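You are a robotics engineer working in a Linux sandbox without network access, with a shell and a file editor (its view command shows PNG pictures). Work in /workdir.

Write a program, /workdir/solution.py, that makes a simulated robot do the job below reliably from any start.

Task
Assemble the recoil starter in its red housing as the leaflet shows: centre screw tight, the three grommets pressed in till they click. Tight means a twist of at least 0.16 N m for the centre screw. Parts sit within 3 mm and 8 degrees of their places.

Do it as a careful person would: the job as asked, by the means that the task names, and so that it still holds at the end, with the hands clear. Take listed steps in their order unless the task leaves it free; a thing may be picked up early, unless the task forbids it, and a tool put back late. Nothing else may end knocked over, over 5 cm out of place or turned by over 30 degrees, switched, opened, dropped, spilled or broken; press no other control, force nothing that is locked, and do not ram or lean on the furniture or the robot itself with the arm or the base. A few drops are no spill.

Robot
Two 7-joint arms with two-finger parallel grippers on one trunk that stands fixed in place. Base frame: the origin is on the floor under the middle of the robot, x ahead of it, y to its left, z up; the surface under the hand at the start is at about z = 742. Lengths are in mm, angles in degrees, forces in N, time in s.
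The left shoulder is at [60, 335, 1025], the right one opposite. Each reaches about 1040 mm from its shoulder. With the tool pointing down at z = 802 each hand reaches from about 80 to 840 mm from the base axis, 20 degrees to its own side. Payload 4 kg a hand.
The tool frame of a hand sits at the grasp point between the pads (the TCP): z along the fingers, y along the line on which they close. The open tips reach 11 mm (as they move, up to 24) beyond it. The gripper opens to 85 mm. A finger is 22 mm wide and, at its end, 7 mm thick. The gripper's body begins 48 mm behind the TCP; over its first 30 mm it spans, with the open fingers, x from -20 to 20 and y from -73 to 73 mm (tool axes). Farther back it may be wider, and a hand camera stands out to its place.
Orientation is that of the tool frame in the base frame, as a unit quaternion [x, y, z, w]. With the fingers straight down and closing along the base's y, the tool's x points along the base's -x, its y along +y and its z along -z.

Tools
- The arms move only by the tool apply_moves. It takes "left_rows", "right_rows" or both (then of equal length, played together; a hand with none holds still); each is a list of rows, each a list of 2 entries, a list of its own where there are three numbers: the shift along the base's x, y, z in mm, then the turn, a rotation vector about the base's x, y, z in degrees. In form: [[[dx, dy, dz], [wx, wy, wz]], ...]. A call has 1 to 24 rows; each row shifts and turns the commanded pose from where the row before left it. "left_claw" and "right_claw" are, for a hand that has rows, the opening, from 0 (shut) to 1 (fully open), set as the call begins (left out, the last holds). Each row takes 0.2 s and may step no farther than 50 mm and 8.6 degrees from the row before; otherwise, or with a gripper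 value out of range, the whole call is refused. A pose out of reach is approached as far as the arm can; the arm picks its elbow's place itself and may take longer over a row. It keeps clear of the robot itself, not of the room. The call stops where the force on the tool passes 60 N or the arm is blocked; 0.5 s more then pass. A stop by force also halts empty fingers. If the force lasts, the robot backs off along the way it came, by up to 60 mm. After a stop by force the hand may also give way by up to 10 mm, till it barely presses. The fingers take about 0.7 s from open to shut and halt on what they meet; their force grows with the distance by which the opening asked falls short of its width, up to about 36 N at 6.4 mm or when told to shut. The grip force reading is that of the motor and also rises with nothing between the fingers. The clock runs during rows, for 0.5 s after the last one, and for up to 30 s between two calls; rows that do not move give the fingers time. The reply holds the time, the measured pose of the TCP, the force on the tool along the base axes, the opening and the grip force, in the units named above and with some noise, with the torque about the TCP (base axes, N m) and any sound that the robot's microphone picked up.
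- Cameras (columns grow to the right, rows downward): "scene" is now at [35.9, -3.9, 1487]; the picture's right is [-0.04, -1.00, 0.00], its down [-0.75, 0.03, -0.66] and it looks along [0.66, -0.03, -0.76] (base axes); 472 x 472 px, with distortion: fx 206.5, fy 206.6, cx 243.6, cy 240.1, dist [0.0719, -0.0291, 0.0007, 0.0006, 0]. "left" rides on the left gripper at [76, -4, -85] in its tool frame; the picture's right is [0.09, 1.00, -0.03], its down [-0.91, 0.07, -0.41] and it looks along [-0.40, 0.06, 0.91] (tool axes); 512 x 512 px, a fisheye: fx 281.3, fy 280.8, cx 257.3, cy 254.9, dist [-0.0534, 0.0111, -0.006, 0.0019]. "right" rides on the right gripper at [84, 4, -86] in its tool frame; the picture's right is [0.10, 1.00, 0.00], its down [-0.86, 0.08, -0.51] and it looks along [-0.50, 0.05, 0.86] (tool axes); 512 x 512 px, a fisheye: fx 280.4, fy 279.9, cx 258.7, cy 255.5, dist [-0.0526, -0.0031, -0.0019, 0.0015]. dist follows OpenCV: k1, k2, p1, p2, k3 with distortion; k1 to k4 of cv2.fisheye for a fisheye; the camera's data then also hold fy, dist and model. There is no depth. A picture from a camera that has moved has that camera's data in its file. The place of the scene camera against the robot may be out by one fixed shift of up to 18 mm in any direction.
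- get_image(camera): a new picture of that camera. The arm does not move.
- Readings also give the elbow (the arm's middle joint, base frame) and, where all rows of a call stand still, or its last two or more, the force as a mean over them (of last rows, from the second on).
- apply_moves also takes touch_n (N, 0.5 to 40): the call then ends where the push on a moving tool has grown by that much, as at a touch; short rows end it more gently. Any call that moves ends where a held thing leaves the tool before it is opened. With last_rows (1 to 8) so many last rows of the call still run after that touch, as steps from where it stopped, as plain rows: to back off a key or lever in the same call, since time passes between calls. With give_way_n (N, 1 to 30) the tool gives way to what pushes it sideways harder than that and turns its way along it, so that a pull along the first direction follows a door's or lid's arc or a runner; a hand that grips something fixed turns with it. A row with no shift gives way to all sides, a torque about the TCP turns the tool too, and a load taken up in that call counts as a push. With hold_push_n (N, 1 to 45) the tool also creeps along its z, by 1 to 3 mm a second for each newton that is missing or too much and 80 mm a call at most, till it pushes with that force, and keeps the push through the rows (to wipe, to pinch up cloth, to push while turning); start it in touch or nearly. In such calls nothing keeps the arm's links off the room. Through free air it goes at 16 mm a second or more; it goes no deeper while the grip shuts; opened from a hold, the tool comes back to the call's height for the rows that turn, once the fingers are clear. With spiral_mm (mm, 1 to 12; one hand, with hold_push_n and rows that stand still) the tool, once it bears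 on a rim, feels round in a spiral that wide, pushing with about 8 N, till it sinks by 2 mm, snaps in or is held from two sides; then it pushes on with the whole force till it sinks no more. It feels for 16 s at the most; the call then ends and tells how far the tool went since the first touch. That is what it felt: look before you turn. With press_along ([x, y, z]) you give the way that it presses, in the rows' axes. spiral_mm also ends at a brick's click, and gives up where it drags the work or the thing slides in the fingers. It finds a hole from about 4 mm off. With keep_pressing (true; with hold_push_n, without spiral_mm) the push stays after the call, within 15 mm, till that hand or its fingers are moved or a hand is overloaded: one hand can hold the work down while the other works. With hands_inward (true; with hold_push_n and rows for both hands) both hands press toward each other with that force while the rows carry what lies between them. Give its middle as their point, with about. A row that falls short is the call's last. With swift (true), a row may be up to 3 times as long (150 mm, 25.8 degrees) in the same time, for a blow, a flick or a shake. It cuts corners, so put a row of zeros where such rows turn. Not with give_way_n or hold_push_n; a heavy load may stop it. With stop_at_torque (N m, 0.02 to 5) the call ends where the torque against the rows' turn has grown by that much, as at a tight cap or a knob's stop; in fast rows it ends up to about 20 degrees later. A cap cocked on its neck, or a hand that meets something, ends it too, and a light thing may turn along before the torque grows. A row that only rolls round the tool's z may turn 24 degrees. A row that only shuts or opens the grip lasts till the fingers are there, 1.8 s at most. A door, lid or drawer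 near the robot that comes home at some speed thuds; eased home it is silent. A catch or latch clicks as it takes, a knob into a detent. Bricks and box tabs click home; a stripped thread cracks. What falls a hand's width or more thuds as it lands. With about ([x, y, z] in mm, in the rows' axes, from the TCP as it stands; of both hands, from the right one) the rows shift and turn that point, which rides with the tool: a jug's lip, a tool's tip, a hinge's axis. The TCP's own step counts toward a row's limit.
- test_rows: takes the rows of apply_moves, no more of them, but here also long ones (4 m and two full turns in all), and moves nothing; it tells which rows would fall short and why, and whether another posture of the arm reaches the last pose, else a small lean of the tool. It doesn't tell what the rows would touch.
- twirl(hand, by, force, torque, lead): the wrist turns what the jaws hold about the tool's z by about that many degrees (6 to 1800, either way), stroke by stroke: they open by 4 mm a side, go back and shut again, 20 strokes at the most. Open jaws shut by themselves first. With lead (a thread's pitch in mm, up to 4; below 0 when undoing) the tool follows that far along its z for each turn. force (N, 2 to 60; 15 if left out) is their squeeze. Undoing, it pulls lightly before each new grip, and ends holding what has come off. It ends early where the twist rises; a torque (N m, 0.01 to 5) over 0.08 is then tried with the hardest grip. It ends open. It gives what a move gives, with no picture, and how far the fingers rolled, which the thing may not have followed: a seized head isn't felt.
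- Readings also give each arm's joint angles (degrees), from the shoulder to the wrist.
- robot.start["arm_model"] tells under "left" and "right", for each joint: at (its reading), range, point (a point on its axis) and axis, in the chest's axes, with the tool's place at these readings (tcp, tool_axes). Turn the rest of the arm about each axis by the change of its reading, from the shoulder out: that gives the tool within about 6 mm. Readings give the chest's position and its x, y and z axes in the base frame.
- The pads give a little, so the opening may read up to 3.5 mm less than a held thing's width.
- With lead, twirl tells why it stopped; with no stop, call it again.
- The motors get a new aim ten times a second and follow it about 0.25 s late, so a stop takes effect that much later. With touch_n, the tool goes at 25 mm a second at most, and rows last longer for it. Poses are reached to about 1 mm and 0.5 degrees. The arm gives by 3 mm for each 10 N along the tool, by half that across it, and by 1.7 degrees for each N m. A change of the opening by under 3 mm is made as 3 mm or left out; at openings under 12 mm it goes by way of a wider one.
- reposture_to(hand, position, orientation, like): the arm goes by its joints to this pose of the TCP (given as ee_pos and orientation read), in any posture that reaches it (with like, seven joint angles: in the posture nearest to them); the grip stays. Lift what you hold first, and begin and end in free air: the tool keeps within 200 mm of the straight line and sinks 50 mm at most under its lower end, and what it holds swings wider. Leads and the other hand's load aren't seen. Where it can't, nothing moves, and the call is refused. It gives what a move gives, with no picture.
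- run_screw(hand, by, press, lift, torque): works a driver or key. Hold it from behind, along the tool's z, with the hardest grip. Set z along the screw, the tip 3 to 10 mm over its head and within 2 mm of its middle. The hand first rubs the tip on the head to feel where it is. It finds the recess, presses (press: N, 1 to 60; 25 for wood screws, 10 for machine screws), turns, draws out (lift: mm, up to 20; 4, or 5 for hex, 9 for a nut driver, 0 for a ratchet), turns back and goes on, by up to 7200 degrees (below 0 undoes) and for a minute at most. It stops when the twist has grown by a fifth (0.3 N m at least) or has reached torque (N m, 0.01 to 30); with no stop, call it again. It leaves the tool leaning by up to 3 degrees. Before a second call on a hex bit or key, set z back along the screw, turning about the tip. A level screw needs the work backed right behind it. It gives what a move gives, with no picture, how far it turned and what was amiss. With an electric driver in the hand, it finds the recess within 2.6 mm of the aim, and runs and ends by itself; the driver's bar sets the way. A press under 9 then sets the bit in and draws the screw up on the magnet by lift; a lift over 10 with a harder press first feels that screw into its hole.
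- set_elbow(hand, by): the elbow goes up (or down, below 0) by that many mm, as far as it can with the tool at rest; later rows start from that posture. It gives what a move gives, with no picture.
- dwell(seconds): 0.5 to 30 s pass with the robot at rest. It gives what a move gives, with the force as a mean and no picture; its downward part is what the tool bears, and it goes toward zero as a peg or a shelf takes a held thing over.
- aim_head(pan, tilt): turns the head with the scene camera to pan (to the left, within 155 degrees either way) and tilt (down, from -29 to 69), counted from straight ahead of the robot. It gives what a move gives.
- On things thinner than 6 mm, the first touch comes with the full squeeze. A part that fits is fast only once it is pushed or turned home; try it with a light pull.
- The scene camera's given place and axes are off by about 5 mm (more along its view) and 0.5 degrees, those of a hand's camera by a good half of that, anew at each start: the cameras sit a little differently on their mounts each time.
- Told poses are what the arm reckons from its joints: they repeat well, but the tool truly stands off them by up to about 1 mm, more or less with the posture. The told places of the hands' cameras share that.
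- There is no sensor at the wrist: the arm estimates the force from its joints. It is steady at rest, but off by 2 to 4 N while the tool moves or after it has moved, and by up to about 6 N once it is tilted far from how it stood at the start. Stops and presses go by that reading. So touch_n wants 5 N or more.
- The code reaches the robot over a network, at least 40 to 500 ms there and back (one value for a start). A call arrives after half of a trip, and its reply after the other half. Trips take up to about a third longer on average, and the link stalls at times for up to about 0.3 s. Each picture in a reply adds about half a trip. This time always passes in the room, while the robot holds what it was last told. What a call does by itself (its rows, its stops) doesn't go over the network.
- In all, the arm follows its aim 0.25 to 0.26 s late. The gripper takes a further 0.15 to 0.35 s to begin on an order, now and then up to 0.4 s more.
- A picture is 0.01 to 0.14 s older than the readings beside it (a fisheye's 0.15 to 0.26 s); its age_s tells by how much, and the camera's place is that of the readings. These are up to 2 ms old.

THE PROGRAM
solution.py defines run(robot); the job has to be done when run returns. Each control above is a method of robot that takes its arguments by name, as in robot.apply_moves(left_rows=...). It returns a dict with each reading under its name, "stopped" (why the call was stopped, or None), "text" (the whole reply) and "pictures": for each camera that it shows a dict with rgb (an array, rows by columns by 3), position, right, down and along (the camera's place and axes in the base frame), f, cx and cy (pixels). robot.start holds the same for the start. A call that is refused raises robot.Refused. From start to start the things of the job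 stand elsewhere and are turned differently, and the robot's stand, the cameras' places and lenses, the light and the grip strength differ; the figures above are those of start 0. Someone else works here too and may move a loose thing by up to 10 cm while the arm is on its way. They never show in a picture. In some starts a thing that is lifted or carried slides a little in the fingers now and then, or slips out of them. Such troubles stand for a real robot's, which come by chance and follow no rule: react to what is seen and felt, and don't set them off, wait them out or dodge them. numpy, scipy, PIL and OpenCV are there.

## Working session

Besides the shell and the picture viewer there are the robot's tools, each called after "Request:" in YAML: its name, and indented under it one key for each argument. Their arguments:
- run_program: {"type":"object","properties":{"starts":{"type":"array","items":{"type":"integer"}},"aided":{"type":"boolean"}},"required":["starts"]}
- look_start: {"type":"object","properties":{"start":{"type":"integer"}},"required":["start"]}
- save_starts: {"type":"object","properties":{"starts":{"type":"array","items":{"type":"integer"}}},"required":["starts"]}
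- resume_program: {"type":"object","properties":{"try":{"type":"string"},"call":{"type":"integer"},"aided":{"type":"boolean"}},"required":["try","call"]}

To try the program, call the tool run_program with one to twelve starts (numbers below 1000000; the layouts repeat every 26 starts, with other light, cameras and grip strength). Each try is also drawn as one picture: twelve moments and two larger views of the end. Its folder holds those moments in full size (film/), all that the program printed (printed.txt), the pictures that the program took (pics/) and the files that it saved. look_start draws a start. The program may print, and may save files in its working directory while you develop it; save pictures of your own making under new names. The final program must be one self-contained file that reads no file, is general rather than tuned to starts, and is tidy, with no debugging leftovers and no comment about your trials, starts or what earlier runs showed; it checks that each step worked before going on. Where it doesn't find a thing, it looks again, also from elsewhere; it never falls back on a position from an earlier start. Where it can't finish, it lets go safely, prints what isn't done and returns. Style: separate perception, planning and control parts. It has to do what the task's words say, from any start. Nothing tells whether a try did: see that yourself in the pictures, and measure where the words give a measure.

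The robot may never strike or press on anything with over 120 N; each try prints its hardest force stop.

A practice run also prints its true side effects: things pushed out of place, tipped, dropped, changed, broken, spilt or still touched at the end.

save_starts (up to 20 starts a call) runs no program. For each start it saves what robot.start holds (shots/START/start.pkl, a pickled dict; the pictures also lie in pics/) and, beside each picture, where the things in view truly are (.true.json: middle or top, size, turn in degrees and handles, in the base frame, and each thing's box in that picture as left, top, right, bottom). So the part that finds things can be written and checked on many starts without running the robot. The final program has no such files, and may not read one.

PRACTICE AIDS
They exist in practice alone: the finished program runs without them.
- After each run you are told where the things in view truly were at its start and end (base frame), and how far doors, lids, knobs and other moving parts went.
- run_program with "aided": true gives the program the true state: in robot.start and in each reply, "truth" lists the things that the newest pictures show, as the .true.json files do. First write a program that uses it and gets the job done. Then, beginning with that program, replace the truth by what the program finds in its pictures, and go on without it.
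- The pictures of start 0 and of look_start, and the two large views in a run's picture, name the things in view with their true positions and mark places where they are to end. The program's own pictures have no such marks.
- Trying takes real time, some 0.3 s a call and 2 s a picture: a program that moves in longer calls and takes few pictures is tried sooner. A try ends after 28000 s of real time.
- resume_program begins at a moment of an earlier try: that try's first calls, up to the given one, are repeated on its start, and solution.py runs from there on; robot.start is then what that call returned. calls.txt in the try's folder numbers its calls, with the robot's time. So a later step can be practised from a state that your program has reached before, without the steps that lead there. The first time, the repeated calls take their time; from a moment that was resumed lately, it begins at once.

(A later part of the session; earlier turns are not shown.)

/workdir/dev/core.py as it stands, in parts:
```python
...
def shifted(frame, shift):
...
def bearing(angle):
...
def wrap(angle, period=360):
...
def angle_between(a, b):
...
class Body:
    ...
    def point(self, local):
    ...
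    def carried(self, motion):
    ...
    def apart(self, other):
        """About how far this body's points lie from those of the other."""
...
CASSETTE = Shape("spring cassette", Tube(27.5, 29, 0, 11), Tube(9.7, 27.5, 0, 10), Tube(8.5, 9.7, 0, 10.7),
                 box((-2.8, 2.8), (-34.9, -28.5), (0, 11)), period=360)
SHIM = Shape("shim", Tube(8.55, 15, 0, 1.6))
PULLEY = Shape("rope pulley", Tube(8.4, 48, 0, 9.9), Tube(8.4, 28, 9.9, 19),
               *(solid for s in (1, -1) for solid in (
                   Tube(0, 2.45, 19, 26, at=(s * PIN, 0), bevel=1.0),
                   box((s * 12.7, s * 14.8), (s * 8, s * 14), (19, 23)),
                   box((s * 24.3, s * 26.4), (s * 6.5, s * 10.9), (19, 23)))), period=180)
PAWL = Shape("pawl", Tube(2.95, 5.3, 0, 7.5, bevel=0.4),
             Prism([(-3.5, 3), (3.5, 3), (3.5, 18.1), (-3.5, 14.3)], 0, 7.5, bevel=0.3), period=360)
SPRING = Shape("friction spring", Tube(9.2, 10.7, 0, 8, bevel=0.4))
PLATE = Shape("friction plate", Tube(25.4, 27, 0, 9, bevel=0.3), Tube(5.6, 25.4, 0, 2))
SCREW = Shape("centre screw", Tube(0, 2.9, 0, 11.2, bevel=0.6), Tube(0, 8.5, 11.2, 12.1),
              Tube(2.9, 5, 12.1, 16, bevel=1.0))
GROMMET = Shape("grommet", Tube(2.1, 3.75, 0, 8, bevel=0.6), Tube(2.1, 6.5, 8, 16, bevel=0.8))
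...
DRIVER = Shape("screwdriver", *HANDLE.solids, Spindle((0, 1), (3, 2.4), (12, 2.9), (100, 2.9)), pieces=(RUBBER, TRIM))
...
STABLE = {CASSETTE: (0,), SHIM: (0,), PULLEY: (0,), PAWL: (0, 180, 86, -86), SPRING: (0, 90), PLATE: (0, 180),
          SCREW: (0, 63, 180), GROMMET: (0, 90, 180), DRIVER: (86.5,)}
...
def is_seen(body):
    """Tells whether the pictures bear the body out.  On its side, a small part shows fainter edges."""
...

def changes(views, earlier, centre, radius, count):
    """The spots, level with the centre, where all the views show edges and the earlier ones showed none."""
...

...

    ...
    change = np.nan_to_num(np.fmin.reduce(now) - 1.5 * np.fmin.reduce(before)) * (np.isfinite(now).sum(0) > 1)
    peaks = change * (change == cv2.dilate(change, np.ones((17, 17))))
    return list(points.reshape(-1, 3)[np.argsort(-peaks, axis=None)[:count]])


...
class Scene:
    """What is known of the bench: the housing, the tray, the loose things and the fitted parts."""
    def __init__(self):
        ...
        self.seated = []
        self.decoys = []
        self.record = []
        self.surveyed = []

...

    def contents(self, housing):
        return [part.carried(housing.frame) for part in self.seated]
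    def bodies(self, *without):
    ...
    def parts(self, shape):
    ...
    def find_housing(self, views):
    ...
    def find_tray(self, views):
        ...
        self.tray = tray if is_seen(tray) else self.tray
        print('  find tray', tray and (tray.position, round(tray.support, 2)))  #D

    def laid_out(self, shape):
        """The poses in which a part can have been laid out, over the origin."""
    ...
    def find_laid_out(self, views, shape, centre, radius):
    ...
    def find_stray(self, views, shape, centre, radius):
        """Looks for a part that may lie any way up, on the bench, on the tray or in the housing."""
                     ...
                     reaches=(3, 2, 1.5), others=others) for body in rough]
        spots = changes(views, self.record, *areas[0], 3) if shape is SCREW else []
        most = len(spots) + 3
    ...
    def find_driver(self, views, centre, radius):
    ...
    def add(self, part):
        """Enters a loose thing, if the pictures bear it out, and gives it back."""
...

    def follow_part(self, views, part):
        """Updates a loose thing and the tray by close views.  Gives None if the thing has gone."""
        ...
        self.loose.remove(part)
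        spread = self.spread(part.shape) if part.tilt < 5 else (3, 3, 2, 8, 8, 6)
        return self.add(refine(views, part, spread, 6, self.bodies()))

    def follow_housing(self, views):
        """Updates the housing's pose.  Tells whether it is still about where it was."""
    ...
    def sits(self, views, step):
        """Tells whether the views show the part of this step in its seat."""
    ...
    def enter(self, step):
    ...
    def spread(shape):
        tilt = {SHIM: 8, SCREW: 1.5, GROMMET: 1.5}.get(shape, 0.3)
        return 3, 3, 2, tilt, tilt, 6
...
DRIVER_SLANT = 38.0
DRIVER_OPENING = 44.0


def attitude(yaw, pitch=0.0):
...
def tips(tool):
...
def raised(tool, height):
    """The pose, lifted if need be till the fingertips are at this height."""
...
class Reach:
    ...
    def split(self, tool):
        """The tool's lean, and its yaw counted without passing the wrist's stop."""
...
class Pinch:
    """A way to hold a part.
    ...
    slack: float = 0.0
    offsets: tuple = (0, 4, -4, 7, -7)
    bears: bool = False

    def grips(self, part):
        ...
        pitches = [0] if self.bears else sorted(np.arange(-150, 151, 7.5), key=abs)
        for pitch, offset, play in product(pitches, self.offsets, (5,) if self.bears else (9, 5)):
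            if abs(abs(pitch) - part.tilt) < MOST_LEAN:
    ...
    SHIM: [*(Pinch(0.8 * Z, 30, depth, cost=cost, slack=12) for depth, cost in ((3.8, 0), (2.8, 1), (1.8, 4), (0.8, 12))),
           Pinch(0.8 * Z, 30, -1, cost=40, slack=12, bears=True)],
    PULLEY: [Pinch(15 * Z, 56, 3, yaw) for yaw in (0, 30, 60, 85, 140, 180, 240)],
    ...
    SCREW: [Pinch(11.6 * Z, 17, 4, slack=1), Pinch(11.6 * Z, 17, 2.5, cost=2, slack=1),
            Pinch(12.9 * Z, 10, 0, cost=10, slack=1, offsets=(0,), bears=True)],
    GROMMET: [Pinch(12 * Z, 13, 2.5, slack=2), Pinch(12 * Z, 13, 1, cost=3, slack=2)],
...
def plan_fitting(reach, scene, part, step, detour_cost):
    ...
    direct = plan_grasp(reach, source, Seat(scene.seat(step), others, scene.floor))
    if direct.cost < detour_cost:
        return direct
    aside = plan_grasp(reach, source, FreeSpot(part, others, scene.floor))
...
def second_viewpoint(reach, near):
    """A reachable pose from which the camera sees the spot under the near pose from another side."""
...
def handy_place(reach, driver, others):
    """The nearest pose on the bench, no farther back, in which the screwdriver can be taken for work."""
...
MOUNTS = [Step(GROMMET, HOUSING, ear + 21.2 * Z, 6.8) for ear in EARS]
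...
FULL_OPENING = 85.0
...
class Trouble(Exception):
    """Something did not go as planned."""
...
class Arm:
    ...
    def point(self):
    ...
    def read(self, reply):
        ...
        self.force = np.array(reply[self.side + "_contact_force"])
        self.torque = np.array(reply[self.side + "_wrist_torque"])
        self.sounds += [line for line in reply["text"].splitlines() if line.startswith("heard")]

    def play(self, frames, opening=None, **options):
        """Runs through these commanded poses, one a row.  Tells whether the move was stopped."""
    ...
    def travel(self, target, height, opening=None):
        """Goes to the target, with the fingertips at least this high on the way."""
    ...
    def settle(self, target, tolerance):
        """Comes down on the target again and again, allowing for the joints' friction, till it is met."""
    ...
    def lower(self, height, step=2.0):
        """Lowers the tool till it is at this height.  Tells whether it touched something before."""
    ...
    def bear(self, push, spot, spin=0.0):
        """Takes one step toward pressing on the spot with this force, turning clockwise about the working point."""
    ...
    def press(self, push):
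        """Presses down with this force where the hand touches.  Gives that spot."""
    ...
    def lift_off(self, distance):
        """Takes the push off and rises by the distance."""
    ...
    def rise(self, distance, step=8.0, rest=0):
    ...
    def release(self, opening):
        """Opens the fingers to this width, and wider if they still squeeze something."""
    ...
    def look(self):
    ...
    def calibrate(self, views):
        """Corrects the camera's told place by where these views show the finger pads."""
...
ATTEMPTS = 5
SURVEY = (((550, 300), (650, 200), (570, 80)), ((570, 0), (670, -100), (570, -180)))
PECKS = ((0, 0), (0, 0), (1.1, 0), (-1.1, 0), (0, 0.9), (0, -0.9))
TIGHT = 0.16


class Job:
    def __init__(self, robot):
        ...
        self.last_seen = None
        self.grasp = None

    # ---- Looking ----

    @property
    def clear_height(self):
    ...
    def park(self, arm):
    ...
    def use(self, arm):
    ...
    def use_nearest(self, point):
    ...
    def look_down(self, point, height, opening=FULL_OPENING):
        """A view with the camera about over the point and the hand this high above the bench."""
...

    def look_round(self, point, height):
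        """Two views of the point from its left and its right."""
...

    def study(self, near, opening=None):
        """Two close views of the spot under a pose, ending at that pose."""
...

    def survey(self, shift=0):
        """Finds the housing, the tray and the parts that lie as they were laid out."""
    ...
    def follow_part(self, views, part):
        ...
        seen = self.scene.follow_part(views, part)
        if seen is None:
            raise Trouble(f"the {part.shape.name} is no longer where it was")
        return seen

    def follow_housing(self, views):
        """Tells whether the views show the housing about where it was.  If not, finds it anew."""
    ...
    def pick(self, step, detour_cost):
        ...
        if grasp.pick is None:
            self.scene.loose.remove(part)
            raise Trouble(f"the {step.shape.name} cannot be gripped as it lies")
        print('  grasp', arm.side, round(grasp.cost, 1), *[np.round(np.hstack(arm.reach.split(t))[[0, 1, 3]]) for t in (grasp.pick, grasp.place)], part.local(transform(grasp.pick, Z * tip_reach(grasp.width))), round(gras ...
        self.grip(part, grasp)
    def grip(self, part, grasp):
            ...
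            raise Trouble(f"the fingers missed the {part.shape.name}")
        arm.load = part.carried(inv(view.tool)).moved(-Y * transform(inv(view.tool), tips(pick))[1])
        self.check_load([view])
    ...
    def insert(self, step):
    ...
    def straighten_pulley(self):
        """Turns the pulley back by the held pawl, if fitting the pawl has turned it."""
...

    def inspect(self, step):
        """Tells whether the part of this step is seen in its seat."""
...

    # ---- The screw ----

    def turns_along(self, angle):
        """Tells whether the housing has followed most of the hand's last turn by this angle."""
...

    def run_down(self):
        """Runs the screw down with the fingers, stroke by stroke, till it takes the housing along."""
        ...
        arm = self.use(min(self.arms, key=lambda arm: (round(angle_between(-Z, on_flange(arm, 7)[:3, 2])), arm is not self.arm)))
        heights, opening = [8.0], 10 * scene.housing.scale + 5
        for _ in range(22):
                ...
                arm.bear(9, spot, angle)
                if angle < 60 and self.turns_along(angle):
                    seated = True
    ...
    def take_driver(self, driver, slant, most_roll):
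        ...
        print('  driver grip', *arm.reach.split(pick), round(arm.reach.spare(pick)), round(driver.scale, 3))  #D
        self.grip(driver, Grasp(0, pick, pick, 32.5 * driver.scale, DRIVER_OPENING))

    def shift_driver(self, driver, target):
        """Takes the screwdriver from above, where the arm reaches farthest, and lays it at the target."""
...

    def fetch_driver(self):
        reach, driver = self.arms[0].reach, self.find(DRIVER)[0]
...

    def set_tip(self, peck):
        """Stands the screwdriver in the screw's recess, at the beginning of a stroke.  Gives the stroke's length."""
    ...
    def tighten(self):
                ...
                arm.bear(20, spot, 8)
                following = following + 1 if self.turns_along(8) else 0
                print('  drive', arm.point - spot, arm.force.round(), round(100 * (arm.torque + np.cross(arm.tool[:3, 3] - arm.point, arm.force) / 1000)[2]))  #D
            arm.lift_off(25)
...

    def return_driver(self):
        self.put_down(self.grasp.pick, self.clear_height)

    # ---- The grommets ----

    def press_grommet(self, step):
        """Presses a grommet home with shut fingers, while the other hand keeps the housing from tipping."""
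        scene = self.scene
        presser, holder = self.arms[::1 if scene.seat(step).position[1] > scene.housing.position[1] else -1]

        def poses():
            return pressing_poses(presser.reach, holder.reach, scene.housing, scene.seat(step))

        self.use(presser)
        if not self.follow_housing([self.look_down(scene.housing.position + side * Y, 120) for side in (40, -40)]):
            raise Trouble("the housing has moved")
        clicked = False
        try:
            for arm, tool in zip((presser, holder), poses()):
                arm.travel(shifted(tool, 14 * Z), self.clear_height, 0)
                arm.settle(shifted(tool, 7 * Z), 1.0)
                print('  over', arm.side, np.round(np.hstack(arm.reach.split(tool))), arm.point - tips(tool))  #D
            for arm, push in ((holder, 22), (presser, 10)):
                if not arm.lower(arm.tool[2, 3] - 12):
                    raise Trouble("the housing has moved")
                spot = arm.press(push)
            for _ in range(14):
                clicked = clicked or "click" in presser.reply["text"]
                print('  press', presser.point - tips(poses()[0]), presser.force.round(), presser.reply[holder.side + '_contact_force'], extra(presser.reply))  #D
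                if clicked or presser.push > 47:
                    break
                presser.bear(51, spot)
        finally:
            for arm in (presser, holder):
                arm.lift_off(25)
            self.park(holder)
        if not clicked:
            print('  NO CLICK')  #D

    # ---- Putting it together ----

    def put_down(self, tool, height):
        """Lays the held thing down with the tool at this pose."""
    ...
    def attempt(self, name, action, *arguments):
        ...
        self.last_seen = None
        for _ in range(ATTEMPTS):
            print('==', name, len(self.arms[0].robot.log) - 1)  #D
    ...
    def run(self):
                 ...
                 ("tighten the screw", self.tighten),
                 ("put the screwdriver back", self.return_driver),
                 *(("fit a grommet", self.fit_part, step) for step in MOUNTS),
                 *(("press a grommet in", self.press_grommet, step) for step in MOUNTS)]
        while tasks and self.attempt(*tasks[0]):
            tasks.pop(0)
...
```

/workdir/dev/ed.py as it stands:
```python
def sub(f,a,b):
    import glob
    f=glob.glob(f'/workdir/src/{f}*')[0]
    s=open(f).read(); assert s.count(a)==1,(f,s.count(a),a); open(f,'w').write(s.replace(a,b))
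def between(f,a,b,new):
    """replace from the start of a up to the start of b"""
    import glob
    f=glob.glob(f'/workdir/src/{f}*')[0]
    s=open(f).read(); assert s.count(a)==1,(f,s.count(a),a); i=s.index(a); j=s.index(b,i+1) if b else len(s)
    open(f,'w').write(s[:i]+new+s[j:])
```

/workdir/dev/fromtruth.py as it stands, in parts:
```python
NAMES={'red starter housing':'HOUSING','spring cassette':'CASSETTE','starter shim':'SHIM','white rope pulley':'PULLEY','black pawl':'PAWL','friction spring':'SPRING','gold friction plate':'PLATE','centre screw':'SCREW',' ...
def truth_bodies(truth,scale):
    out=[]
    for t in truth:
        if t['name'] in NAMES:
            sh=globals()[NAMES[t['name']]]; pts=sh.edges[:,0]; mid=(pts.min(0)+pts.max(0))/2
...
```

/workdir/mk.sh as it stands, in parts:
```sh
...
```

```bash
cd /workdir && cat src/20_vision.py; sed -n 1,140p src/10_geometry.py | grep -n "^def \|^class \|^[A-Z_]* =" ; cat dev/off.py
```

```text
# =============================================================================
# Perception: cameras, and fitting shapes to the edges in their pictures
# =============================================================================

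MARGIN = 32

# The colours that a thing can show: ranges of log(red / green), log(red / blue) and brightness.
TONES = {
    "housing": ((0.25, 3), (0.22, 3), (30, 256)),
    "tray": ((-0.1, 0.55), (0.24, 1.3), (50, 256)),
    "spring cassette": ((-0.3, 0.3), (-0.4, 0.45), (0, 200)),
    "shim": ((-0.2, 0.5), (-0.1, 3), (70, 256)),
    "rope pulley": ((-0.2, 0.2), (-0.3, 0.4), (150, 256)),
    "pawl": ((-0.3, 0.3), (-0.4, 0.45), (0, 140)),
    "friction spring": ((-0.3, 0.35), (-0.4, 0.5), (30, 256)),
    "friction plate": ((-0.2, 0.3), (-0.05, 1.2), (40, 256)),
    "centre screw": ((-0.3, 0.25), (-0.4, 0.38), (50, 256)),
    "rubber": ((-0.3, 0.3), (-0.4, 0.45), (0, 150)),
    "trim": ((0.22, 1.2), (0.55, 3), (60, 256)),
    "grommet": ((-0.3, 0.3), (-0.4, 0.45), (0, 140)),
}


def windows(padded, pixels, reach):
    """The square patches of a padded picture round these pixels."""
    columns, rows = (np.round(pixels).astype(int) + MARGIN - reach).T
    return sliding_window_view(padded, (2 * reach + 1,) * 2)[rows, columns]


class View:
    """One fisheye picture with the pose of its camera and of the hand that carries it."""

    def __init__(self, picture, camera, tool, width):
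        self.rgb = picture["rgb"]
        self.focal = np.array([picture["f"], picture.get("fy", picture["f"])])
        self.centre = np.array([picture["cx"], picture["cy"]])
        self.distortion = np.append(np.asarray(picture["dist"], float)[3::-1], 1)
        self.camera, self.tool, self.width = camera, tool, width
        self.hand = Body(hand_shape(round(width * 2) / 2), tool)
        self.held, self.masks = [], {}

    @property
    def eye(self):
        return self.camera[:3, 3]

    @cached_property
    def smooth(self):
        return cv2.GaussianBlur(self.rgb.astype(np.float32), (0, 0), 0.6)

    def project(self, points):
        local = (points - self.eye) @ self.camera[:3, :3]
        radius = norm(local[..., :2], axis=-1) + 1e-9
        angle = np.minimum(np.arctan2(radius, local[..., 2]), 1.5)
        bent = angle * np.polyval(self.distortion, angle ** 2)
        return local[..., :2] * (bent / radius)[..., None] * self.focal + self.centre

    def rays(self, flat):
        angle = bent = norm(flat, axis=-1, keepdims=True)
        for _ in range(8):
            angle = bent / np.polyval(self.distortion, angle ** 2)
        return np.concatenate([unit(flat) * np.sin(angle), np.cos(angle)], -1)

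    def on_plane(self, pixels, height):
        """Where the rays through these pixels meet a level plane."""
        rays = self.rays((pixels - self.centre) / self.focal) @ self.camera[:3, :3].T
        return self.eye + rays * (height - self.eye[2]) / rays[..., 2:]

    def inside(self, pixels):
        size = np.array(self.rgb.shape[1::-1])
        return (((pixels > 5) & (pixels < size - 6)).all(-1)
                & (norm(pixels - size / 2, axis=-1) < 0.53 * size[0]))

    def sees(self, points, others=()):
        seen = self.inside(self.project(points))
        rays = unit(self.eye - points)
        for other in (self.hand, *self.held, *others):
            size = np.hypot(other.shape.radius, other.shape.height) * other.scale
            if other is self.hand or (norm(np.cross(other.middle - points, rays), axis=1) < size).any():
                lifted = points + (0 if other is self.hand else 2) * rays
                seen &= ~other.shape.hides(other.local(lifted), other.local(self.eye))
        return seen

    def outline(self, body, others=()):
        """The body's visible edge samples: points, pixels and normals in the picture."""
        local, tangents = body.outline(self.eye)
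        points = body.point(local)
        if not isinstance(body.shape, Pads):
            seen = self.sees(points, others)
            points, tangents = points[seen], tangents[seen]
        pixels = self.project(points)
        along = unit(self.project(points + 0.1 * tangents @ body.frame[:3, :3].T) - pixels)
        return points, pixels, along[:, ::-1] * (1, -1)

    def colours(self, pixels):
        grid = np.asarray(pixels, np.float32).reshape(len(pixels), -1, 2)
        values = cv2.remap(self.smooth, grid, None, cv2.INTER_CUBIC, borderMode=cv2.BORDER_REPLICATE)
        return values.reshape(*np.shape(pixels)[:-1], 3)

    def nearest_edges(self, pixels, normals, reach):
        """For each sample, the offset along its normal to the likeliest edge, and a weight."""
        steps = np.arange(-reach - 1, reach + 1.01, 0.5)
        lines = pixels[:, None] + normals[:, None] * steps[:, None]
        along = (normals[:, ::-1] * (1, -1))[:, None]
        profile = sum(self.colours(lines + k * along) for k in (-1, 0, 1)) / 3
        slope = norm(profile[:, 2:] - profile[:, :-2], axis=2)
        before, middle, after = slope[:, :-2], slope[:, 1:-1], slope[:, 2:]
        steps = steps[2:-2]
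        merit = ((middle >= before) & (middle > after)) * np.sqrt(middle) * np.exp(-(steps / reach) ** 2)
        pick = np.arange(len(pixels)), merit.argmax(1)
        fine = 0.25 * (before - after)[pick] / np.minimum((before - 2 * middle + after)[pick], -1e-6)
        weight = np.clip((middle[pick] - 3) / 10, 0, 1) * (merit[pick] > 0)
        return np.where(weight > 0, steps[pick[1]] + fine, 0), weight

    @cached_property
    def edge_directions(self):
        """A padded complex picture: twice the gradient's angle, with its strength up to 1."""
        soft = cv2.GaussianBlur(np.log(self.rgb.astype(np.float32) + 25), (0, 0), 1.0)
        gradient = (cv2.Sobel(soft, -1, 1, 0) + 1j * cv2.Sobel(soft, -1, 0, 1)) / 8
        field = (gradient ** 2).sum(2) / ((abs(gradient) ** 2).sum(2) + 0.05 ** 2)
        return np.pad(field.astype(np.complex64), MARGIN)

    @cached_property
    def tones(self):
        soft = np.pad(self.smooth, ((MARGIN, MARGIN), (MARGIN, MARGIN), (0, 0)))
        red, green, blue = np.moveaxis(np.log(soft + 15), 2, 0)
        return np.stack([red - green, red - blue, soft.max(2)], 2)

    def tinted(self, body, reach=0, others=()):
        """The share of the body that shows its own colours, for each shift of up to reach pixels."""
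        share = 1.0
        for piece in body.shape.pieces:
            if piece.name not in self.masks:
                self.masks[piece.name] = cv2.inRange(self.tones, *np.transpose(TONES[piece.name])) > 0
            points = body.point(piece.filling)
            pixels = self.project(points[self.sees(points, others)])
            share = share * windows(self.masks[piece.name], pixels, reach).sum(0) / max(len(pixels), 1)
        return share

    def match(self, body, reach, others=()):
        """How well the body's outline and colour match, for each shift of up to reach pixels."""
        _, pixels, normals = self.outline(body, others)
        if len(pixels) < 12:
            return np.zeros((2 * reach + 1,) * 2)
        keep = np.linspace(0, len(pixels) - 1, min(len(pixels), 200 if reach > 4 else 2000)).astype(int)
        weights = ((normals[keep] @ (1, -1j)) ** 2).astype(np.complex64)
        shown = np.sqrt(len(pixels) / len(body.outline(self.eye)[0]))
        agreement = np.tensordot(weights, windows(self.edge_directions, pixels[keep], reach), 1).real / len(keep)
        return agreement * shown * (0.2 + 0.8 * self.tinted(body, reach, others))


class Overhead(View):
    """A view redrawn as a plain camera would see it that looks straight down from the same eye.

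    The edges of the things that are already known are blanked out.
    """

    def __init__(self, view, focal, known):
        self.camera, self.masks, half = pose(view.eye, turn(180 * X)), {}, int(1.4 * focal)
        self.focal, self.centre = np.full(2, focal), np.full(2, half)
        pixels = np.stack(np.meshgrid(*[np.arange(2 * half)] * 2), -1)
        soft = cv2.GaussianBlur(view.rgb, (0, 0), 0.35 * view.focal[0] / focal)
        self.rgb = cv2.remap(soft, view.project(self.on_plane(pixels, 0)).astype(np.float32), None, cv2.INTER_LINEAR)
        blank = np.zeros(self.edge_directions.shape, np.uint8)
        for body in (*known, *view.held):
            cv2.fillConvexPoly(blank, cv2.convexHull(np.round(self.project(body.cloud)).astype(np.int32) + MARGIN), 1)
        self.edge_directions[cv2.dilate(blank, None, iterations=2) > 0] = 0

    def sees(self, points, others=()):
        return self.inside(self.project(points))

    def project(self, points):
        local = (points - self.eye) @ self.camera[:3, :3]
        return local[..., :2] / np.maximum(local[..., 2:], 1) * self.focal + self.centre

    def rays(self, flat):
        return np.concatenate([flat, np.ones_like(flat[..., :1])], -1)


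def support(views, body, others=()):
    """The share of the body's visible outline that lies on edges, lessened if the colours are wrong."""
    hits = count = shown = 0
    for view in views:
        _, pixels, normals = view.outline(body, others)
        if len(pixels) >= 8:
            offset, weight = view.nearest_edges(pixels, normals, 1.5)
            aligned = windows(view.edge_directions, pixels, 0).ravel() * (normals @ (1, -1j)) ** 2
            tint = min(1.0, 0.3 + np.mean(view.tinted(body, 0, others)))
            hits += tint * np.sum(weight * (abs(offset) < 1) * (abs(np.angle(aligned)) < 0.9))
            count += len(pixels)
            shown = max(shown, len(pixels) / len(body.outline(view.eye)[0]))
    return hits / max(count, 1) * min(1, shown / 0.35)


def fit(views, body, spread, axes=np.eye(3), reaches=(4, 3, 2, 1.5, 1.5), others=(), start=None):
    """Moves the body till its outline lies on the pictures' edges.

    spread tells how far the body may be off: along and about the three axes, and in
    percent of its scale.  A zero holds that freedom fixed.
    """
    spread = np.append(spread, np.zeros(7 - len(spread)))
    basis = np.eye(7)
    basis[:3, :3] = basis[3:6, 3:6] = axes
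    basis = (basis * spread)[:, spread > 0]
    prior, body = body, start or body
    for reach in reaches:
        middle, slopes, offsets, weights = body.middle, [], [], []
        for view in views:
            points, pixels, normals = view.outline(body, others)
            if len(points) < 8:
                continue
            pull = np.stack([((view.project(points + 0.1 * e) - pixels) * normals).sum(1) * 10
                             for e in (X, Y, Z)], 1)
            lever = points - middle
            slopes.append(np.column_stack([pull, np.radians(np.cross(lever, pull)), (lever * pull).sum(1) / 100]))
            offset, weight = view.nearest_edges(pixels, normals, reach)
            offsets.append(offset)
            weights.append(weight)
        if not slopes:
            return replace(body, support=0.0)
        slopes, offsets, weights = np.concatenate(slopes) @ basis, np.concatenate(offsets), np.concatenate(weights)
        drift = np.linalg.pinv(basis) @ np.r_[middle - prior.middle, turn_vector(body.frame @ inv(prior.frame)),
                                              100 * np.log(body.scale / prior.scale)]
        step = np.zeros(len(drift))
        for _ in range(5):
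            trust = weights / (1 + ((offsets - slopes @ step) / (0.3 * reach)) ** 2)
            step = np.linalg.solve(slopes.T * trust @ slopes + np.eye(len(step)), slopes.T @ (trust * offsets) - drift)
        step = basis @ step
        growth, rotation = np.exp(step[6] / 100), turn(step[3:6])
        position = middle + step[:3] + growth * rotation @ (body.position - middle)
        body = Body(body.shape, pose(position, rotation @ body.frame[:3, :3]), body.scale * growth)
    return replace(body, support=support(views, body, others))


def slide(view, body, reach, others=()):
    """Slides the body, at its height, to the best match within reach pixels."""
    scores = view.match(body, reach, others)
    row, column = np.unravel_index(scores.argmax(), scores.shape)
    middle = body.middle
    target = view.on_plane(view.project(middle) + (column - reach, row - reach), middle[2])
    return replace(body.moved(target - middle), support=scores.max()) if scores.any() else replace(body, support=0.0)


def distinct(bodies, distance, count):
    """The best supported bodies that lie apart from each other."""
    kept = []
    for body in sorted(bodies, key=lambda b: -b.support):
        if len(kept) < count and all(body.apart(other) > distance for other in kept):
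            kept.append(body)
    return kept


def search(view, guesses, centre, radius, grain, known=()):
    """Slides each guess over the disc round the centre, in steps of grain mm, and lists its best places."""
    reach, found = 26, []
    overhead = Overhead(view, (view.eye[2] - centre[2]) / grain, known)
    count = int(np.ceil(radius / ((reach - 2) * grain)))
    steps = (np.arange(count) - (count - 1) / 2) * 2 * (reach - 2) * grain
    for x, y in product(steps, steps):
        spot = centre + (x, y, 0)
        if np.hypot(x, y) < radius + reach * grain and overhead.sees(spot):
            for guess in guesses:
                found.append(slide(overhead, guess.moved((spot - guess.middle) * (1, 1, 0)), reach))
    return [body for body in found if norm((body.middle - centre)[:2]) < radius]


def triangulate(views, body, reach, spread, others=()):
    """Moves the body to where the lines of sight through its best match in each view meet."""
    stiffness, pull = np.diag(0.2 / np.square(spread[:3])), np.zeros(3)
    for view in views:
        pixels = int(np.clip(reach * view.focal[0] / norm(body.middle - view.eye), 3, MARGIN - 2))
        seen = slide(view, body, pixels, others)
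        ray = unit(seen.middle - view.eye)
        across = (np.eye(3) - np.outer(ray, ray)) * min(1, max(seen.support, 0) / 0.4) ** 4
        stiffness, pull = stiffness + across, pull + across @ (seen.middle - body.middle)
    return body.moved(np.linalg.solve(stiffness, pull))


def pad_error(views):
    """The shift and turn, in the tool frame, by which the told camera sees its own pads displaced."""
    errors, weights = [], []
    for view in views:
        pads = Body(Pads(view.width), view.tool)
        ray = unit(pads.position - view.eye)
        starts = [slide(view, pads.moved(depth * ray), 22) for depth in np.arange(-10, 10.1, 1.0)]
        seen = fit([view], pads, (4, 4, 4, 0.3, 0.3, 0.3), start=max(starts, key=lambda b: b.support),
                   reaches=(3, 2, 1.5, 1.5, 1.5))
        error = inv(view.tool) @ seen.frame
        errors.append(np.r_[error[:3, 3], turn_vector(error)])
        weights.append(seen.support ** 6 + 1e-9)
    error = np.average(errors, 0, weights)
    return pose(error[:3], turn(error[3:]))


23:def turn(vector):
27:def turn_vector(rotation):
31:def pose(position=(0, 0, 0), rotation=np.eye(3)):
37:def shifted(frame, shift):
41:def turned(frame, vector, pivot):
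46:def transform(frame, points):
50:def unit(vectors):
54:def bearing(angle):
59:def azimuth(vector):
63:def wrap(angle, period=360):
67:def angle_between(a, b):
71:def swing(a, b):
76:class Tube:
122:class Spindle(Tube):
133:class Prism:
import pickle,sys,time,cv2,numpy as np
sys.path.insert(0,'/workdir/dev')
from core import *
np.set_printoptions(precision=2,suppress=True,linewidth=200)
def toolof(r,side): return pose(r[side+'_ee_pos'],Rotation.from_quat(r[side+'_orientation']).as_matrix())
def mkview(p,last,side,corr=np.eye(4)):
    if 'rgb' not in p: p['rgb']=cv2.imdecode(p['png'],1)
    axes=np.array([p['right'],p['down'],p['along']],float).T
    told=pose(p['position'],Rotation.from_matrix(axes).as_matrix()); tool=toolof(last,side)
    v=View(p,tool@corr@inv(tool)@told,tool,last[side+'_width']); v.side=side
    return v
def pkview(f,corr=np.eye(4)):
    d=pickle.load(open(f,'rb')); side,p=list(d['pictures'].items())[0]
    if isinstance(corr,dict): corr=corr[side]
    v=mkview(p,d['last'],side,corr); v.truth=d.get('truth'); return v
COL=[(0,255,0),(255,0,255),(0,255,255),(255,255,0),(0,128,255),(255,128,0)]
def draw(v,bodies,sc=2,others=(),crop=None,label=None,size=None):
    """crop: (centre point, half px)"""
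    im=v.rgb; o=np.zeros(2)
    if crop is not None:
        c=np.round(v.project(np.asarray(crop[0],float))).astype(int); h=crop[1]
        big=np.pad(im,((600,600),(600,600),(0,0))); c=np.clip(c,-100,600)
        im=big[c[1]-h+600:c[1]+h+600,c[0]-h+600:c[0]+h+600]; o=c-h
        if size: sc=size/(2*h)
    im=cv2.resize(im,None,fx=sc,fy=sc,interpolation=cv2.INTER_CUBIC)
    for i,b in enumerate(bodies):
        _,px,n=v.outline(b,[x for x in others if x is not b])
        for p in px:
            q=((p-o+.5)*sc-.5); cv2.circle(im,(int(round(q[0])),int(round(q[1]))),1 if sc>1.9 else 0,COL[i%6],-1)
    im=np.ascontiguousarray(im[::-1,::-1])
    if label: cv2.putText(im,label,(4,14),0,.45,(0,0,0),3); cv2.putText(im,label,(4,14),0,.45,(255,255,0),1)
    return im
def save(name,ims,cols):
    ims=list(ims); cols=min(cols,len(ims))
    while len(ims)%cols: ims.append(ims[0]*0)
    cv2.imwrite(name,np.vstack([np.hstack(ims[i:i+cols]) for i in range(0,len(ims),cols)])[:,:,::-1])
exec(open('/workdir/dev/fromtruth.py').read())
def runviews(run,calib=True):
    log=pickle.load(open(f'/workdir/runs/{run}/log.pkl','rb')); last=log[0][2]; raw=[]
    for i,(n,kw,r) in enumerate(log):
        if 'left_ee_pos' in r: last=r
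        if n=='get_image' and kw['camera']!='scene': raw.append((i,r['pictures'][kw['camera']],last,kw['camera'],r.get('truth')))
    corr={}
    for s in ('left','right'):
        vs=[mkview(*x[1:4]) for x in raw if x[3]==s][:3]
        corr[s]=inv(pad_error(vs)) if vs and calib else np.eye(4)
    V={}
    for i,p,l,s,t in raw:
        V[i]=mkview(p,l,s,corr[s]); V[i].truth=t; V[i].last=l
    return V,log
def plane(v,body,origin,u,w,half,res):
    g=np.arange(-half,half+1e-6,res); A,Bb=np.meshgrid(g,-g)
    P=body.point(np.array(origin)+A[...,None]*np.array(u)+Bb[...,None]*np.array(w))
    im=cv2.remap(v.rgb,v.project(P).astype(np.float32),None,cv2.INTER_CUBIC)
    for a in np.arange(-(half//5)*5,half+.1,5):
        for b in np.arange(-(half//5)*5,half+.1,5): cv2.circle(im,(int(round((a+half)/res)),int(round((b+half)/res))),1+(a==0==b),(0,255,255),-1)
    return im
```

```bash
cd /workdir && cat > /tmp/h.py <<'E'
import pickle,glob
for f in sorted(glob.glob('runs/02[2345]*/log.pkl')):
    log=pickle.load(open(f,'rb'))
    print(f[5:16],[(i,l[7:]) for i,(n,kw,r) in enumerate(log) for l in r.get('text','').splitlines() if l.startswith('heard')][:14])
E
python /tmp/h.py; grep -n "==" runs/024_start5/dbg.txt | tr '\n' ';'; cat dev/lg.py dev/fromtruth.py; df -h . | tail -1
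```

```text
022_start0/ []
022_start5/ []
023_start0/ []
023_start5/ []
023_start6/ []
024_start0/ []
024_start5/ [(739, 'snap'), (775, 'snap'), (806, 'snap')]
024_start6/ [(721, 'snap'), (752, 'snap'), (791, 'snap')]
025_start1/ [(122, 'thud')]
025_start2/ []
025_start7/ []
025_start8/ []
1:== find the parts 0;15:== fit the spring cassette 20;28:== fit the shim 62;41:== fit the rope pulley 90;54:== fit the pawl 127;68:== fit the pawl 161;82:== fit the friction spring 192;95:== fit the friction plate 226;108:== fit the centre screw 259;121:== run the screw down 294;129:== run the screw down 334;179:== tighten the screw 562;213:== put the screwdriver back 623;214:== fit a grommet 629;227:== fit a grommet 661;240:== fit a grommet 690;253:== press a grommet in 717;268:== press a grommet in 751;285:== press a grommet in 786;import sys
from off import *
exec(open('/workdir/dev/util.py').read())
log=pickle.load(open(f'/workdir/runs/{sys.argv[1]}/log.pkl','rb'))
for i in range(len(log))[int(sys.argv[2]):int(sys.argv[3]) if len(sys.argv)>3 else None]:
    n,kw,r=log[i]
    s=kw.get('hand') or ('left' if 'left_rows' in kw else 'right')
    if s+'_ee_pos' not in r: print(i,n,kw.get('camera')); continue
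    rows=np.array(kw.get(s+'_rows',np.zeros((1,2,3))))
    print(i,s[0],len(rows),*np.round(rows.sum(0),1),{k.replace(s+'_',''):np.round(v,2).tolist() for k,v in kw.items() if 'rows' not in k and k!='hand'},np.array(r[s+'_ee_pos']),np.array(r[s+'_contact_force']),r[s+'_width'],[e[8:75] for e in extra(r)])
NAMES={'red starter housing':'HOUSING','spring cassette':'CASSETTE','starter shim':'SHIM','white rope pulley':'PULLEY','black pawl':'PAWL','friction spring':'SPRING','gold friction plate':'PLATE','centre screw':'SCREW','rubber grommet':'GROMMET'}
def truth_bodies(truth,scale):
    out=[]
    for t in truth:
        if t['name'] in NAMES:
            sh=globals()[NAMES[t['name']]]; pts=sh.edges[:,0]; mid=(pts.min(0)+pts.max(0))/2
            R=turn(Z*t['yaw']); b=Body(sh,pose(np.array(t['centre'])-R@mid*scale,R),scale,t['tilt']); out.append(b)
    return out
/dev/vda        252G  2.8G   79G   4% /
```

```bash
cd /workdir && cp -r src /tmp/src_c4 && cat > /tmp/e.py <<'E'
from ed import *
# planning: play of the jaws per pinch
sub('30',"""    offsets: tuple = (0, 4, -4, 7, -7)
    bears""","""    offsets: tuple = (0, 4, -4, 7, -7)
    plays: tuple = (9, 5)
    bears""")
sub('30',"product(pitches, self.offsets, (5,) if self.bears else (9, 5))","product(pitches, self.offsets, self.plays)")
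sub('30',"Pinch(0.8 * Z, 30, -1, cost=40, slack=12, bears=True)","Pinch(0.8 * Z, 30, -1, cost=40, slack=12, plays=(5,), bears=True)")
sub('30',"Pinch(12.9 * Z, 10, 0, cost=10, slack=1, offsets=(0,), bears=True)","Pinch(12.9 * Z, 10, 0, cost=9, slack=1, offsets=(0,), plays=(HEAD_PLAY,), bears=True)")
sub('30',"DRIVER_OPENING = 44.0\n","DRIVER_OPENING = 44.0\nHEAD_PLAY = 3.4\n")
sub('30',"""    if direct.cost < detour_cost:
        return direct""","""    if direct.cost < detour_cost or part.shape is SHIM and direct.pick is not None:
        return direct""")
# scene
sub('25',"""        self.decoys = []
        self.record = []""","""        self.doubted = []
        self.record = []""")
sub('25',"""    def contents(self, housing):""",'''    @property
    def decoys(self):
        """What was taken for a part more than once, and could not be picked up."""
        return [body for body in self.doubted if sum(norm(body.middle - other.middle) < 7 for other in self.doubted) > 2]

    def contents(self, housing):''')
sub('25',"""        print('  find tray', tray and (tray.position, round(tray.support, 2)))  #D
""","""        print('  find tray', tray and (tray.position, round(tray.support, 2)))  #D
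        return is_seen(tray)
""")
sub('25',"""        spread = self.spread(part.shape) if part.tilt < 5 else (3, 3, 2, 8, 8, 6)
""","""        stable = any(abs(part.tilt - abs(lean)) < 4 for lean in STABLE[part.shape])
        spread = self.spread(part.shape) if stable else (3, 3, 2, 8, 8, 6)
""")
sub('25',"{SHIM: 8, SCREW: 1.5,","{SHIM: 8, DRIVER: 8, SCREW: 1.5,")
sub('25',"def changes(views, earlier, centre, radius, count):","def changes(views, earlier, centre, radius, known, count):")
sub('25',"""    peaks = change * (change""","""    for body in known:
        change[norm((points - body.middle)[..., :2], axis=2) < body.shape.radius + 10] = 0
    peaks = change * (change""")
sub('25',"changes(views, self.record, *areas[0], 3)","changes(views, self.record, *areas[0], [self.housing, *known], 3)")
# control
sub('40',"""        self.torque = np.array(reply[self.side + "_wrist_torque"])
""","")
sub('40',"""    def play(self, frames""",'''    def heard(self, *words):
        return any(word in sound for sound in self.sounds for word in words)

    def play(self, frames''')
# job
sub('50',"TIGHT = 0.16\n","SURVEY_SHIFTS = ((0, 0), (-60, -40), (40, 50))\n")
sub('50',"""        self.grasp = None

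""","""        self.grasp = None
        self.driver_home = None
        self.failures = 0

""")
between('50',"    def look_round(self","    def study(",'''    def look_round(self, point, height, count=2):
        """Views of the point from its left, its right and its front."""
        self.use_nearest(point)
        offsets = height * np.array([(0.1, 0.36, 0), (0.1, -0.36, 0), (-0.43, 0, 0)])
        return [self.look_down(point + offset, height) for offset in offsets[:count]]

''')
between('50',"    def survey(self","    def follow_part(",'''    def survey(self):
        """Finds the housing, the tray and the things that lie as they were laid out."""
        scene, views, shift = self.scene, [], SURVEY_SHIFTS[self.failures % len(SURVEY_SHIFTS)]
        for arm, spots in zip(self.arms, SURVEY):
            self.use(arm)
            views += [self.look_down(np.add(spot, shift), 173, opening) for spot, opening in zip(spots, (55, 70, 85))]
            arm.calibrate(views[-3:])
        if not (scene.find_housing(views) and scene.find_tray(views[3:])):
            scene.housing = None
            raise Trouble("the housing and the tray were not found")
        for shape in (PULLEY, CASSETTE, PLATE):
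            scene.find_laid_out(views[:3], shape, scene.housing.position + 180 * Y, 330)
        close = [self.look_down(scene.tray.point(along * Y), 115) for along in (-60, 0, 60)]
        for shape in (*[GROMMET] * 3, PAWL, PAWL, SHIM, SPRING, SCREW):
            scene.find_laid_out(close, shape, scene.tray.position, 130)
        scene.find_driver(views[1:5], scene.housing.position, 280)
        scene.record, scene.surveyed = views + close, list(scene.loose)

    def find(self, shape):
        """The loose things of this shape.  If none is known, looks for one, outward from where it was last seen."""
        scene, large = self.scene, shape in (DRIVER, PULLEY, CASSETTE, PLATE)
        start = (scene.housing if large else scene.tray).position if self.last_seen is None else self.last_seen
        pitch = 210 if large else 150
        spots = [start + pitch * np.array([x, y, 0]) for x, y in product((0, 0.8, -0.8), (0, -1, 1))]
        for spot in sorted(spots, key=lambda spot: norm(spot - start)):
            if scene.parts(shape):
                break
            if 380 < spot[0] < 880:
                views = self.look_round(spot + 12 * self.failures * bearing(110 * self.failures), 0.77 * pitch, 3)
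                if shape is DRIVER:
                    scene.find_driver(views, spot, 280)
                else:
                    scene.find_stray(views, shape, spot, 0.85 * pitch)
        if not scene.parts(shape):
            raise Trouble(f"the {shape.name} was not found")
        return scene.parts(shape)

''')
sub('50',"""        if seen is None:
            raise""","""        if seen is None:
            self.scene.doubted.append(part)
            raise""")
sub('50',"""            self.scene.loose.remove(part)
            raise Trouble(f"the {step.shape.name} cannot""","""            self.scene.loose.remove(part)
            self.scene.doubted.append(part)
            raise Trouble(f"the {step.shape.name} cannot""")
sub('50',"""        self.scene.loose.remove(part)
        arm.travel(shifted(pick""","""        self.scene.loose.remove(part)
        self.scene.doubted.append(part)
        arm.travel(shifted(pick""")
sub('50',"""        arm.load = part.carried(inv""","""        self.scene.doubted.clear()
        arm.load = part.carried(inv""")
between('50',"    def inspect(self","    # ---- The screw",'''    def in_place(self, step):
        """Tells whether views from above show the part of this step in its seat."""
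        views = self.look_round(self.scene.seat(step).position, 110)
        return self.follow_housing(views) and self.scene.sits(views, step)

    def inspect(self, step):
        """Backs away from the part of this step, and tells whether it is seen in its seat."""
        arm = self.arm
        arm.rise(30, rest=2)
        views = [arm.look()]
        arm.travel(second_viewpoint(arm.reach, raised(arm.aim, self.clear_height)), self.clear_height, FULL_OPENING)
        views.append(arm.look())
        return self.follow_housing(views) and self.scene.sits(views, step) or self.in_place(step)

    def fit_part(self, step):
        seat = self.scene.seat(step).position
        if self.last_seen is None or norm((self.last_seen - seat)[:2]) > 15 or not self.in_place(step):
            self.bring(step)
        self.scene.enter(step)

    def bring(self, step):
        for detour_cost in (35, 70, 105, 140, np.inf):
            self.pick(step, detour_cost)
            if not self.grasp.detour:
                break
            self.put_down(self.grasp.place, self.clear_height)
        for arm in self.arms:
            arm.sounds.clear()
        self.insert(step)
        if step.base is PULLEY:
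            self.straighten_pulley()
        self.arm.release(self.grasp.opening)
        self.last_seen = self.scene.seat(step).position
        if not self.inspect(step):
            raise Trouble(f"the {step.shape.name} does not sit in its place")

''')
between('50',"    def turns_along(self","    def run_down",'''    def housing_turn(self):
        """How far the housing has turned clockwise since it was last seen."""
        before = self.scene.housing.yaw
        if not self.scene.follow_housing([self.arm.look()]):
            raise Trouble("the housing has moved")
        return wrap(before - self.scene.housing.yaw, 120)

''')
sub('50',"if angle < 60 and self.turns_along(angle):","if angle < 60 and self.housing_turn() > 4:")
sub('50',"if self.turns_along(8) else 0","if self.housing_turn() > 4 else 0")
sub('50',"10 * scene.housing.scale + 5","10 * scene.housing.scale + HEAD_PLAY")
sub('50',", arm.force.round(), round(100 * (arm.torque + np.cross(arm.tool[:3, 3] - arm.point, arm.force) / 1000)[2]))  #D",", arm.force.round())  #D")
between('50',"    def fetch_driver(self","    def set_tip",'''    def find_driver(self):
        """Looks for the screwdriver afresh, beginning where it was last seen."""
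        for driver in self.scene.parts(DRIVER):
            self.scene.loose.remove(driver)
            self.last_seen = driver.middle
        return self.find(DRIVER)[0]

    def fetch_driver(self):
        driver = self.find_driver()
        handy = handy_place(self.arms[0].reach, driver, self.scene.bodies(driver))
        if handy is None:
            raise Trouble("there is no room to take up the screwdriver")
        if handy.apart(driver) > 0.1:
            print('  shift driver', handy.middle - driver.middle, round(angle_between(handy.axis, driver.axis)))  #D
            self.shift_driver(driver, handy)
            driver = self.find_driver()
        self.take_driver(driver, DRIVER_SLANT, 16)

''')
sub('50',"""32.5 * driver.scale, DRIVER_OPENING))
""","""32.5 * driver.scale, DRIVER_OPENING))
        self.driver_home = self.driver_home or driver
""")
between('50',"    def return_driver(self","    # ---- The grommets",'''    def return_driver(self):
        """Lays the screwdriver down, and sees to it that it lies about as it did at first."""
        if self.arm.load:
            self.put_down(self.grasp.pick, self.clear_height)
        for _ in range(3):
            driver, home = self.find_driver(), self.driver_home
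            print('  driver off', driver.middle - home.middle, angle_between(driver.axis, home.axis))  #D
            if norm(driver.middle - home.middle) < 32 and angle_between(driver.axis, home.axis) < 22:
                return
            self.shift_driver(driver, home)
        raise Trouble("the screwdriver does not stay in its place")

''')
between('50',"        clicked = False\n","    # ---- Putting it",'''        try:
            for arm, tool in zip((presser, holder), poses()):
                arm.travel(shifted(tool, 14 * Z), self.clear_height, 0)
                arm.settle(shifted(tool, 7 * Z), 1.0)
                print('  over', arm.side, np.round(np.hstack(arm.reach.split(tool))), arm.point - tips(tool))  #D
            for arm, push in ((holder, 16), (presser, 10)):
                if not arm.lower(arm.tool[2, 3] - 12):
                    raise Trouble("the housing has moved")
                spot = arm.press(push)
            for _ in range(14):
                print('  press', presser.point - tips(poses()[0]), presser.force.round(), presser.reply[holder.side + '_contact_force'], extra(presser.reply))  #D
                if clicked() or presser.push > 48:
                    break
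                presser.bear(52, spot)
        finally:
            for arm in (presser, holder):
                arm.lift_off(25)
            self.park(holder)
        if not clicked():
            raise Trouble("the grommet has not clicked")

''')
sub('50',"""        self.use(presser)
""","""        def clicked():
            return any(arm.heard("snap", "click") for arm in self.arms)

        if clicked():
            return
        self.use(presser)
""")
sub('50',"""        for _ in range(ATTEMPTS):""","""        for self.failures in range(ATTEMPTS):""")
sub('50',"""                 *(("fit a grommet", self.fit_part, step) for step in MOUNTS),
                 *(("press a grommet in", self.press_grommet, step) for step in MOUNTS)]
""","""]
        for number, step in enumerate(MOUNTS, 1):
            tasks += [(f"fit grommet {number}", self.fit_part, step), (f"press grommet {number} in", self.press_grommet, step)]
""")
sub('50',"self.return_driver),\n]","self.return_driver)]")
E
PYTHONPATH=dev python /tmp/e.py && ./mk.sh dev/util.py dev/dbg.py && python -m pyflakes solution.py 2>/dev/null | head; cat > /tmp/t.py <<'E'
from off import *
import core
for run in ('024_start0','024_start5','024_start6','025_start1','025_start2','025_start7','025_start8'):
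    V,log=runviews(run); vs=list(V.values())[:6]; sc=Scene(); sc.find_housing(vs); t0=time.time()
    sc.find_driver(vs[1:5],sc.housing.position,280)
    t=[t for t in log[0][2]['truth'] if 'driver' in t['name']]
    print(run,[(b.middle,b.scale) for b in sc.loose],[x['centre'] for x in t],round(time.time()-t0))
E
cd dev && python /tmp/t.py 2>&1 | grep -v "find hous" || PYTHONPATH=. python /tmp/t.py
```

```text
Traceback (most recent call last):
  File "/tmp/t.py", line 1, in <module>
    from off import *
ModuleNotFoundError: No module named 'off'
```

```bash
cd /workdir && PYTHONPATH=dev python /tmp/t.py 2>&1 | grep -v "find hous"
```

```text
Traceback (most recent call last):
  File "/tmp/t.py", line 1, in <module>
    from off import *
  File "/workdir/dev/off.py", line 1, in <module>
    import pickle,sys,time,cv2,numpy as np
ModuleNotFoundError: No module named 'cv2'
```

```bash
cd /workdir && echo $PYTHONPATH; printf '#!/bin/bash\nPYTHONPATH=$PYTHONPATH:/workdir/dev exec python "$@"\n' > py; chmod +x py; ./py /tmp/t.py 2>&1 | grep -v "find hous"
```

```text
  see driver [737.61 -65.56 744.69] 86 63 0.53
024_start0 [(array([777.17,  29.62, 751.93]), np.float64(1.0332728968503517))] [] 3
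  see driver [703.92  52.16 747.91] 86 79 0.55
024_start5 [(array([724.65, 151.72, 754.15]), np.float64(1.018821410082425))] [] 4
  see driver [735.06  19.38 737.81] 86 117 0.63
024_start6 [(array([690.98, 105.6 , 744.04]), np.float64(0.9702982209874217))] [[692.0, 106.0, 749.0]] 4
  see driver [752.1  -50.7  742.96] 86 105 0.63
025_start1 [(array([724.83,  44.25, 749.97]), np.float64(0.9903648342298014))] [] 5
  see driver [ 760.05 -111.04  742.73] 87 84 0.55
025_start2 [(array([769.16, -13.5 , 748.7 ]), np.float64(0.9814021907445956))] [] 4
  see driver [743.54 -69.34 729.5 ] 83 82 0.52
025_start7 [(array([753.36,  25.65, 740.66]), np.float64(0.9614419846041581))] [[754.0, 26.0, 746.0]] 5
  see driver [734.27 -71.26 734.42] 86 100 0.68
025_start8 [(array([718.94,  25.86, 741.09]), np.float64(0.9854485110817474))] [] 5
```

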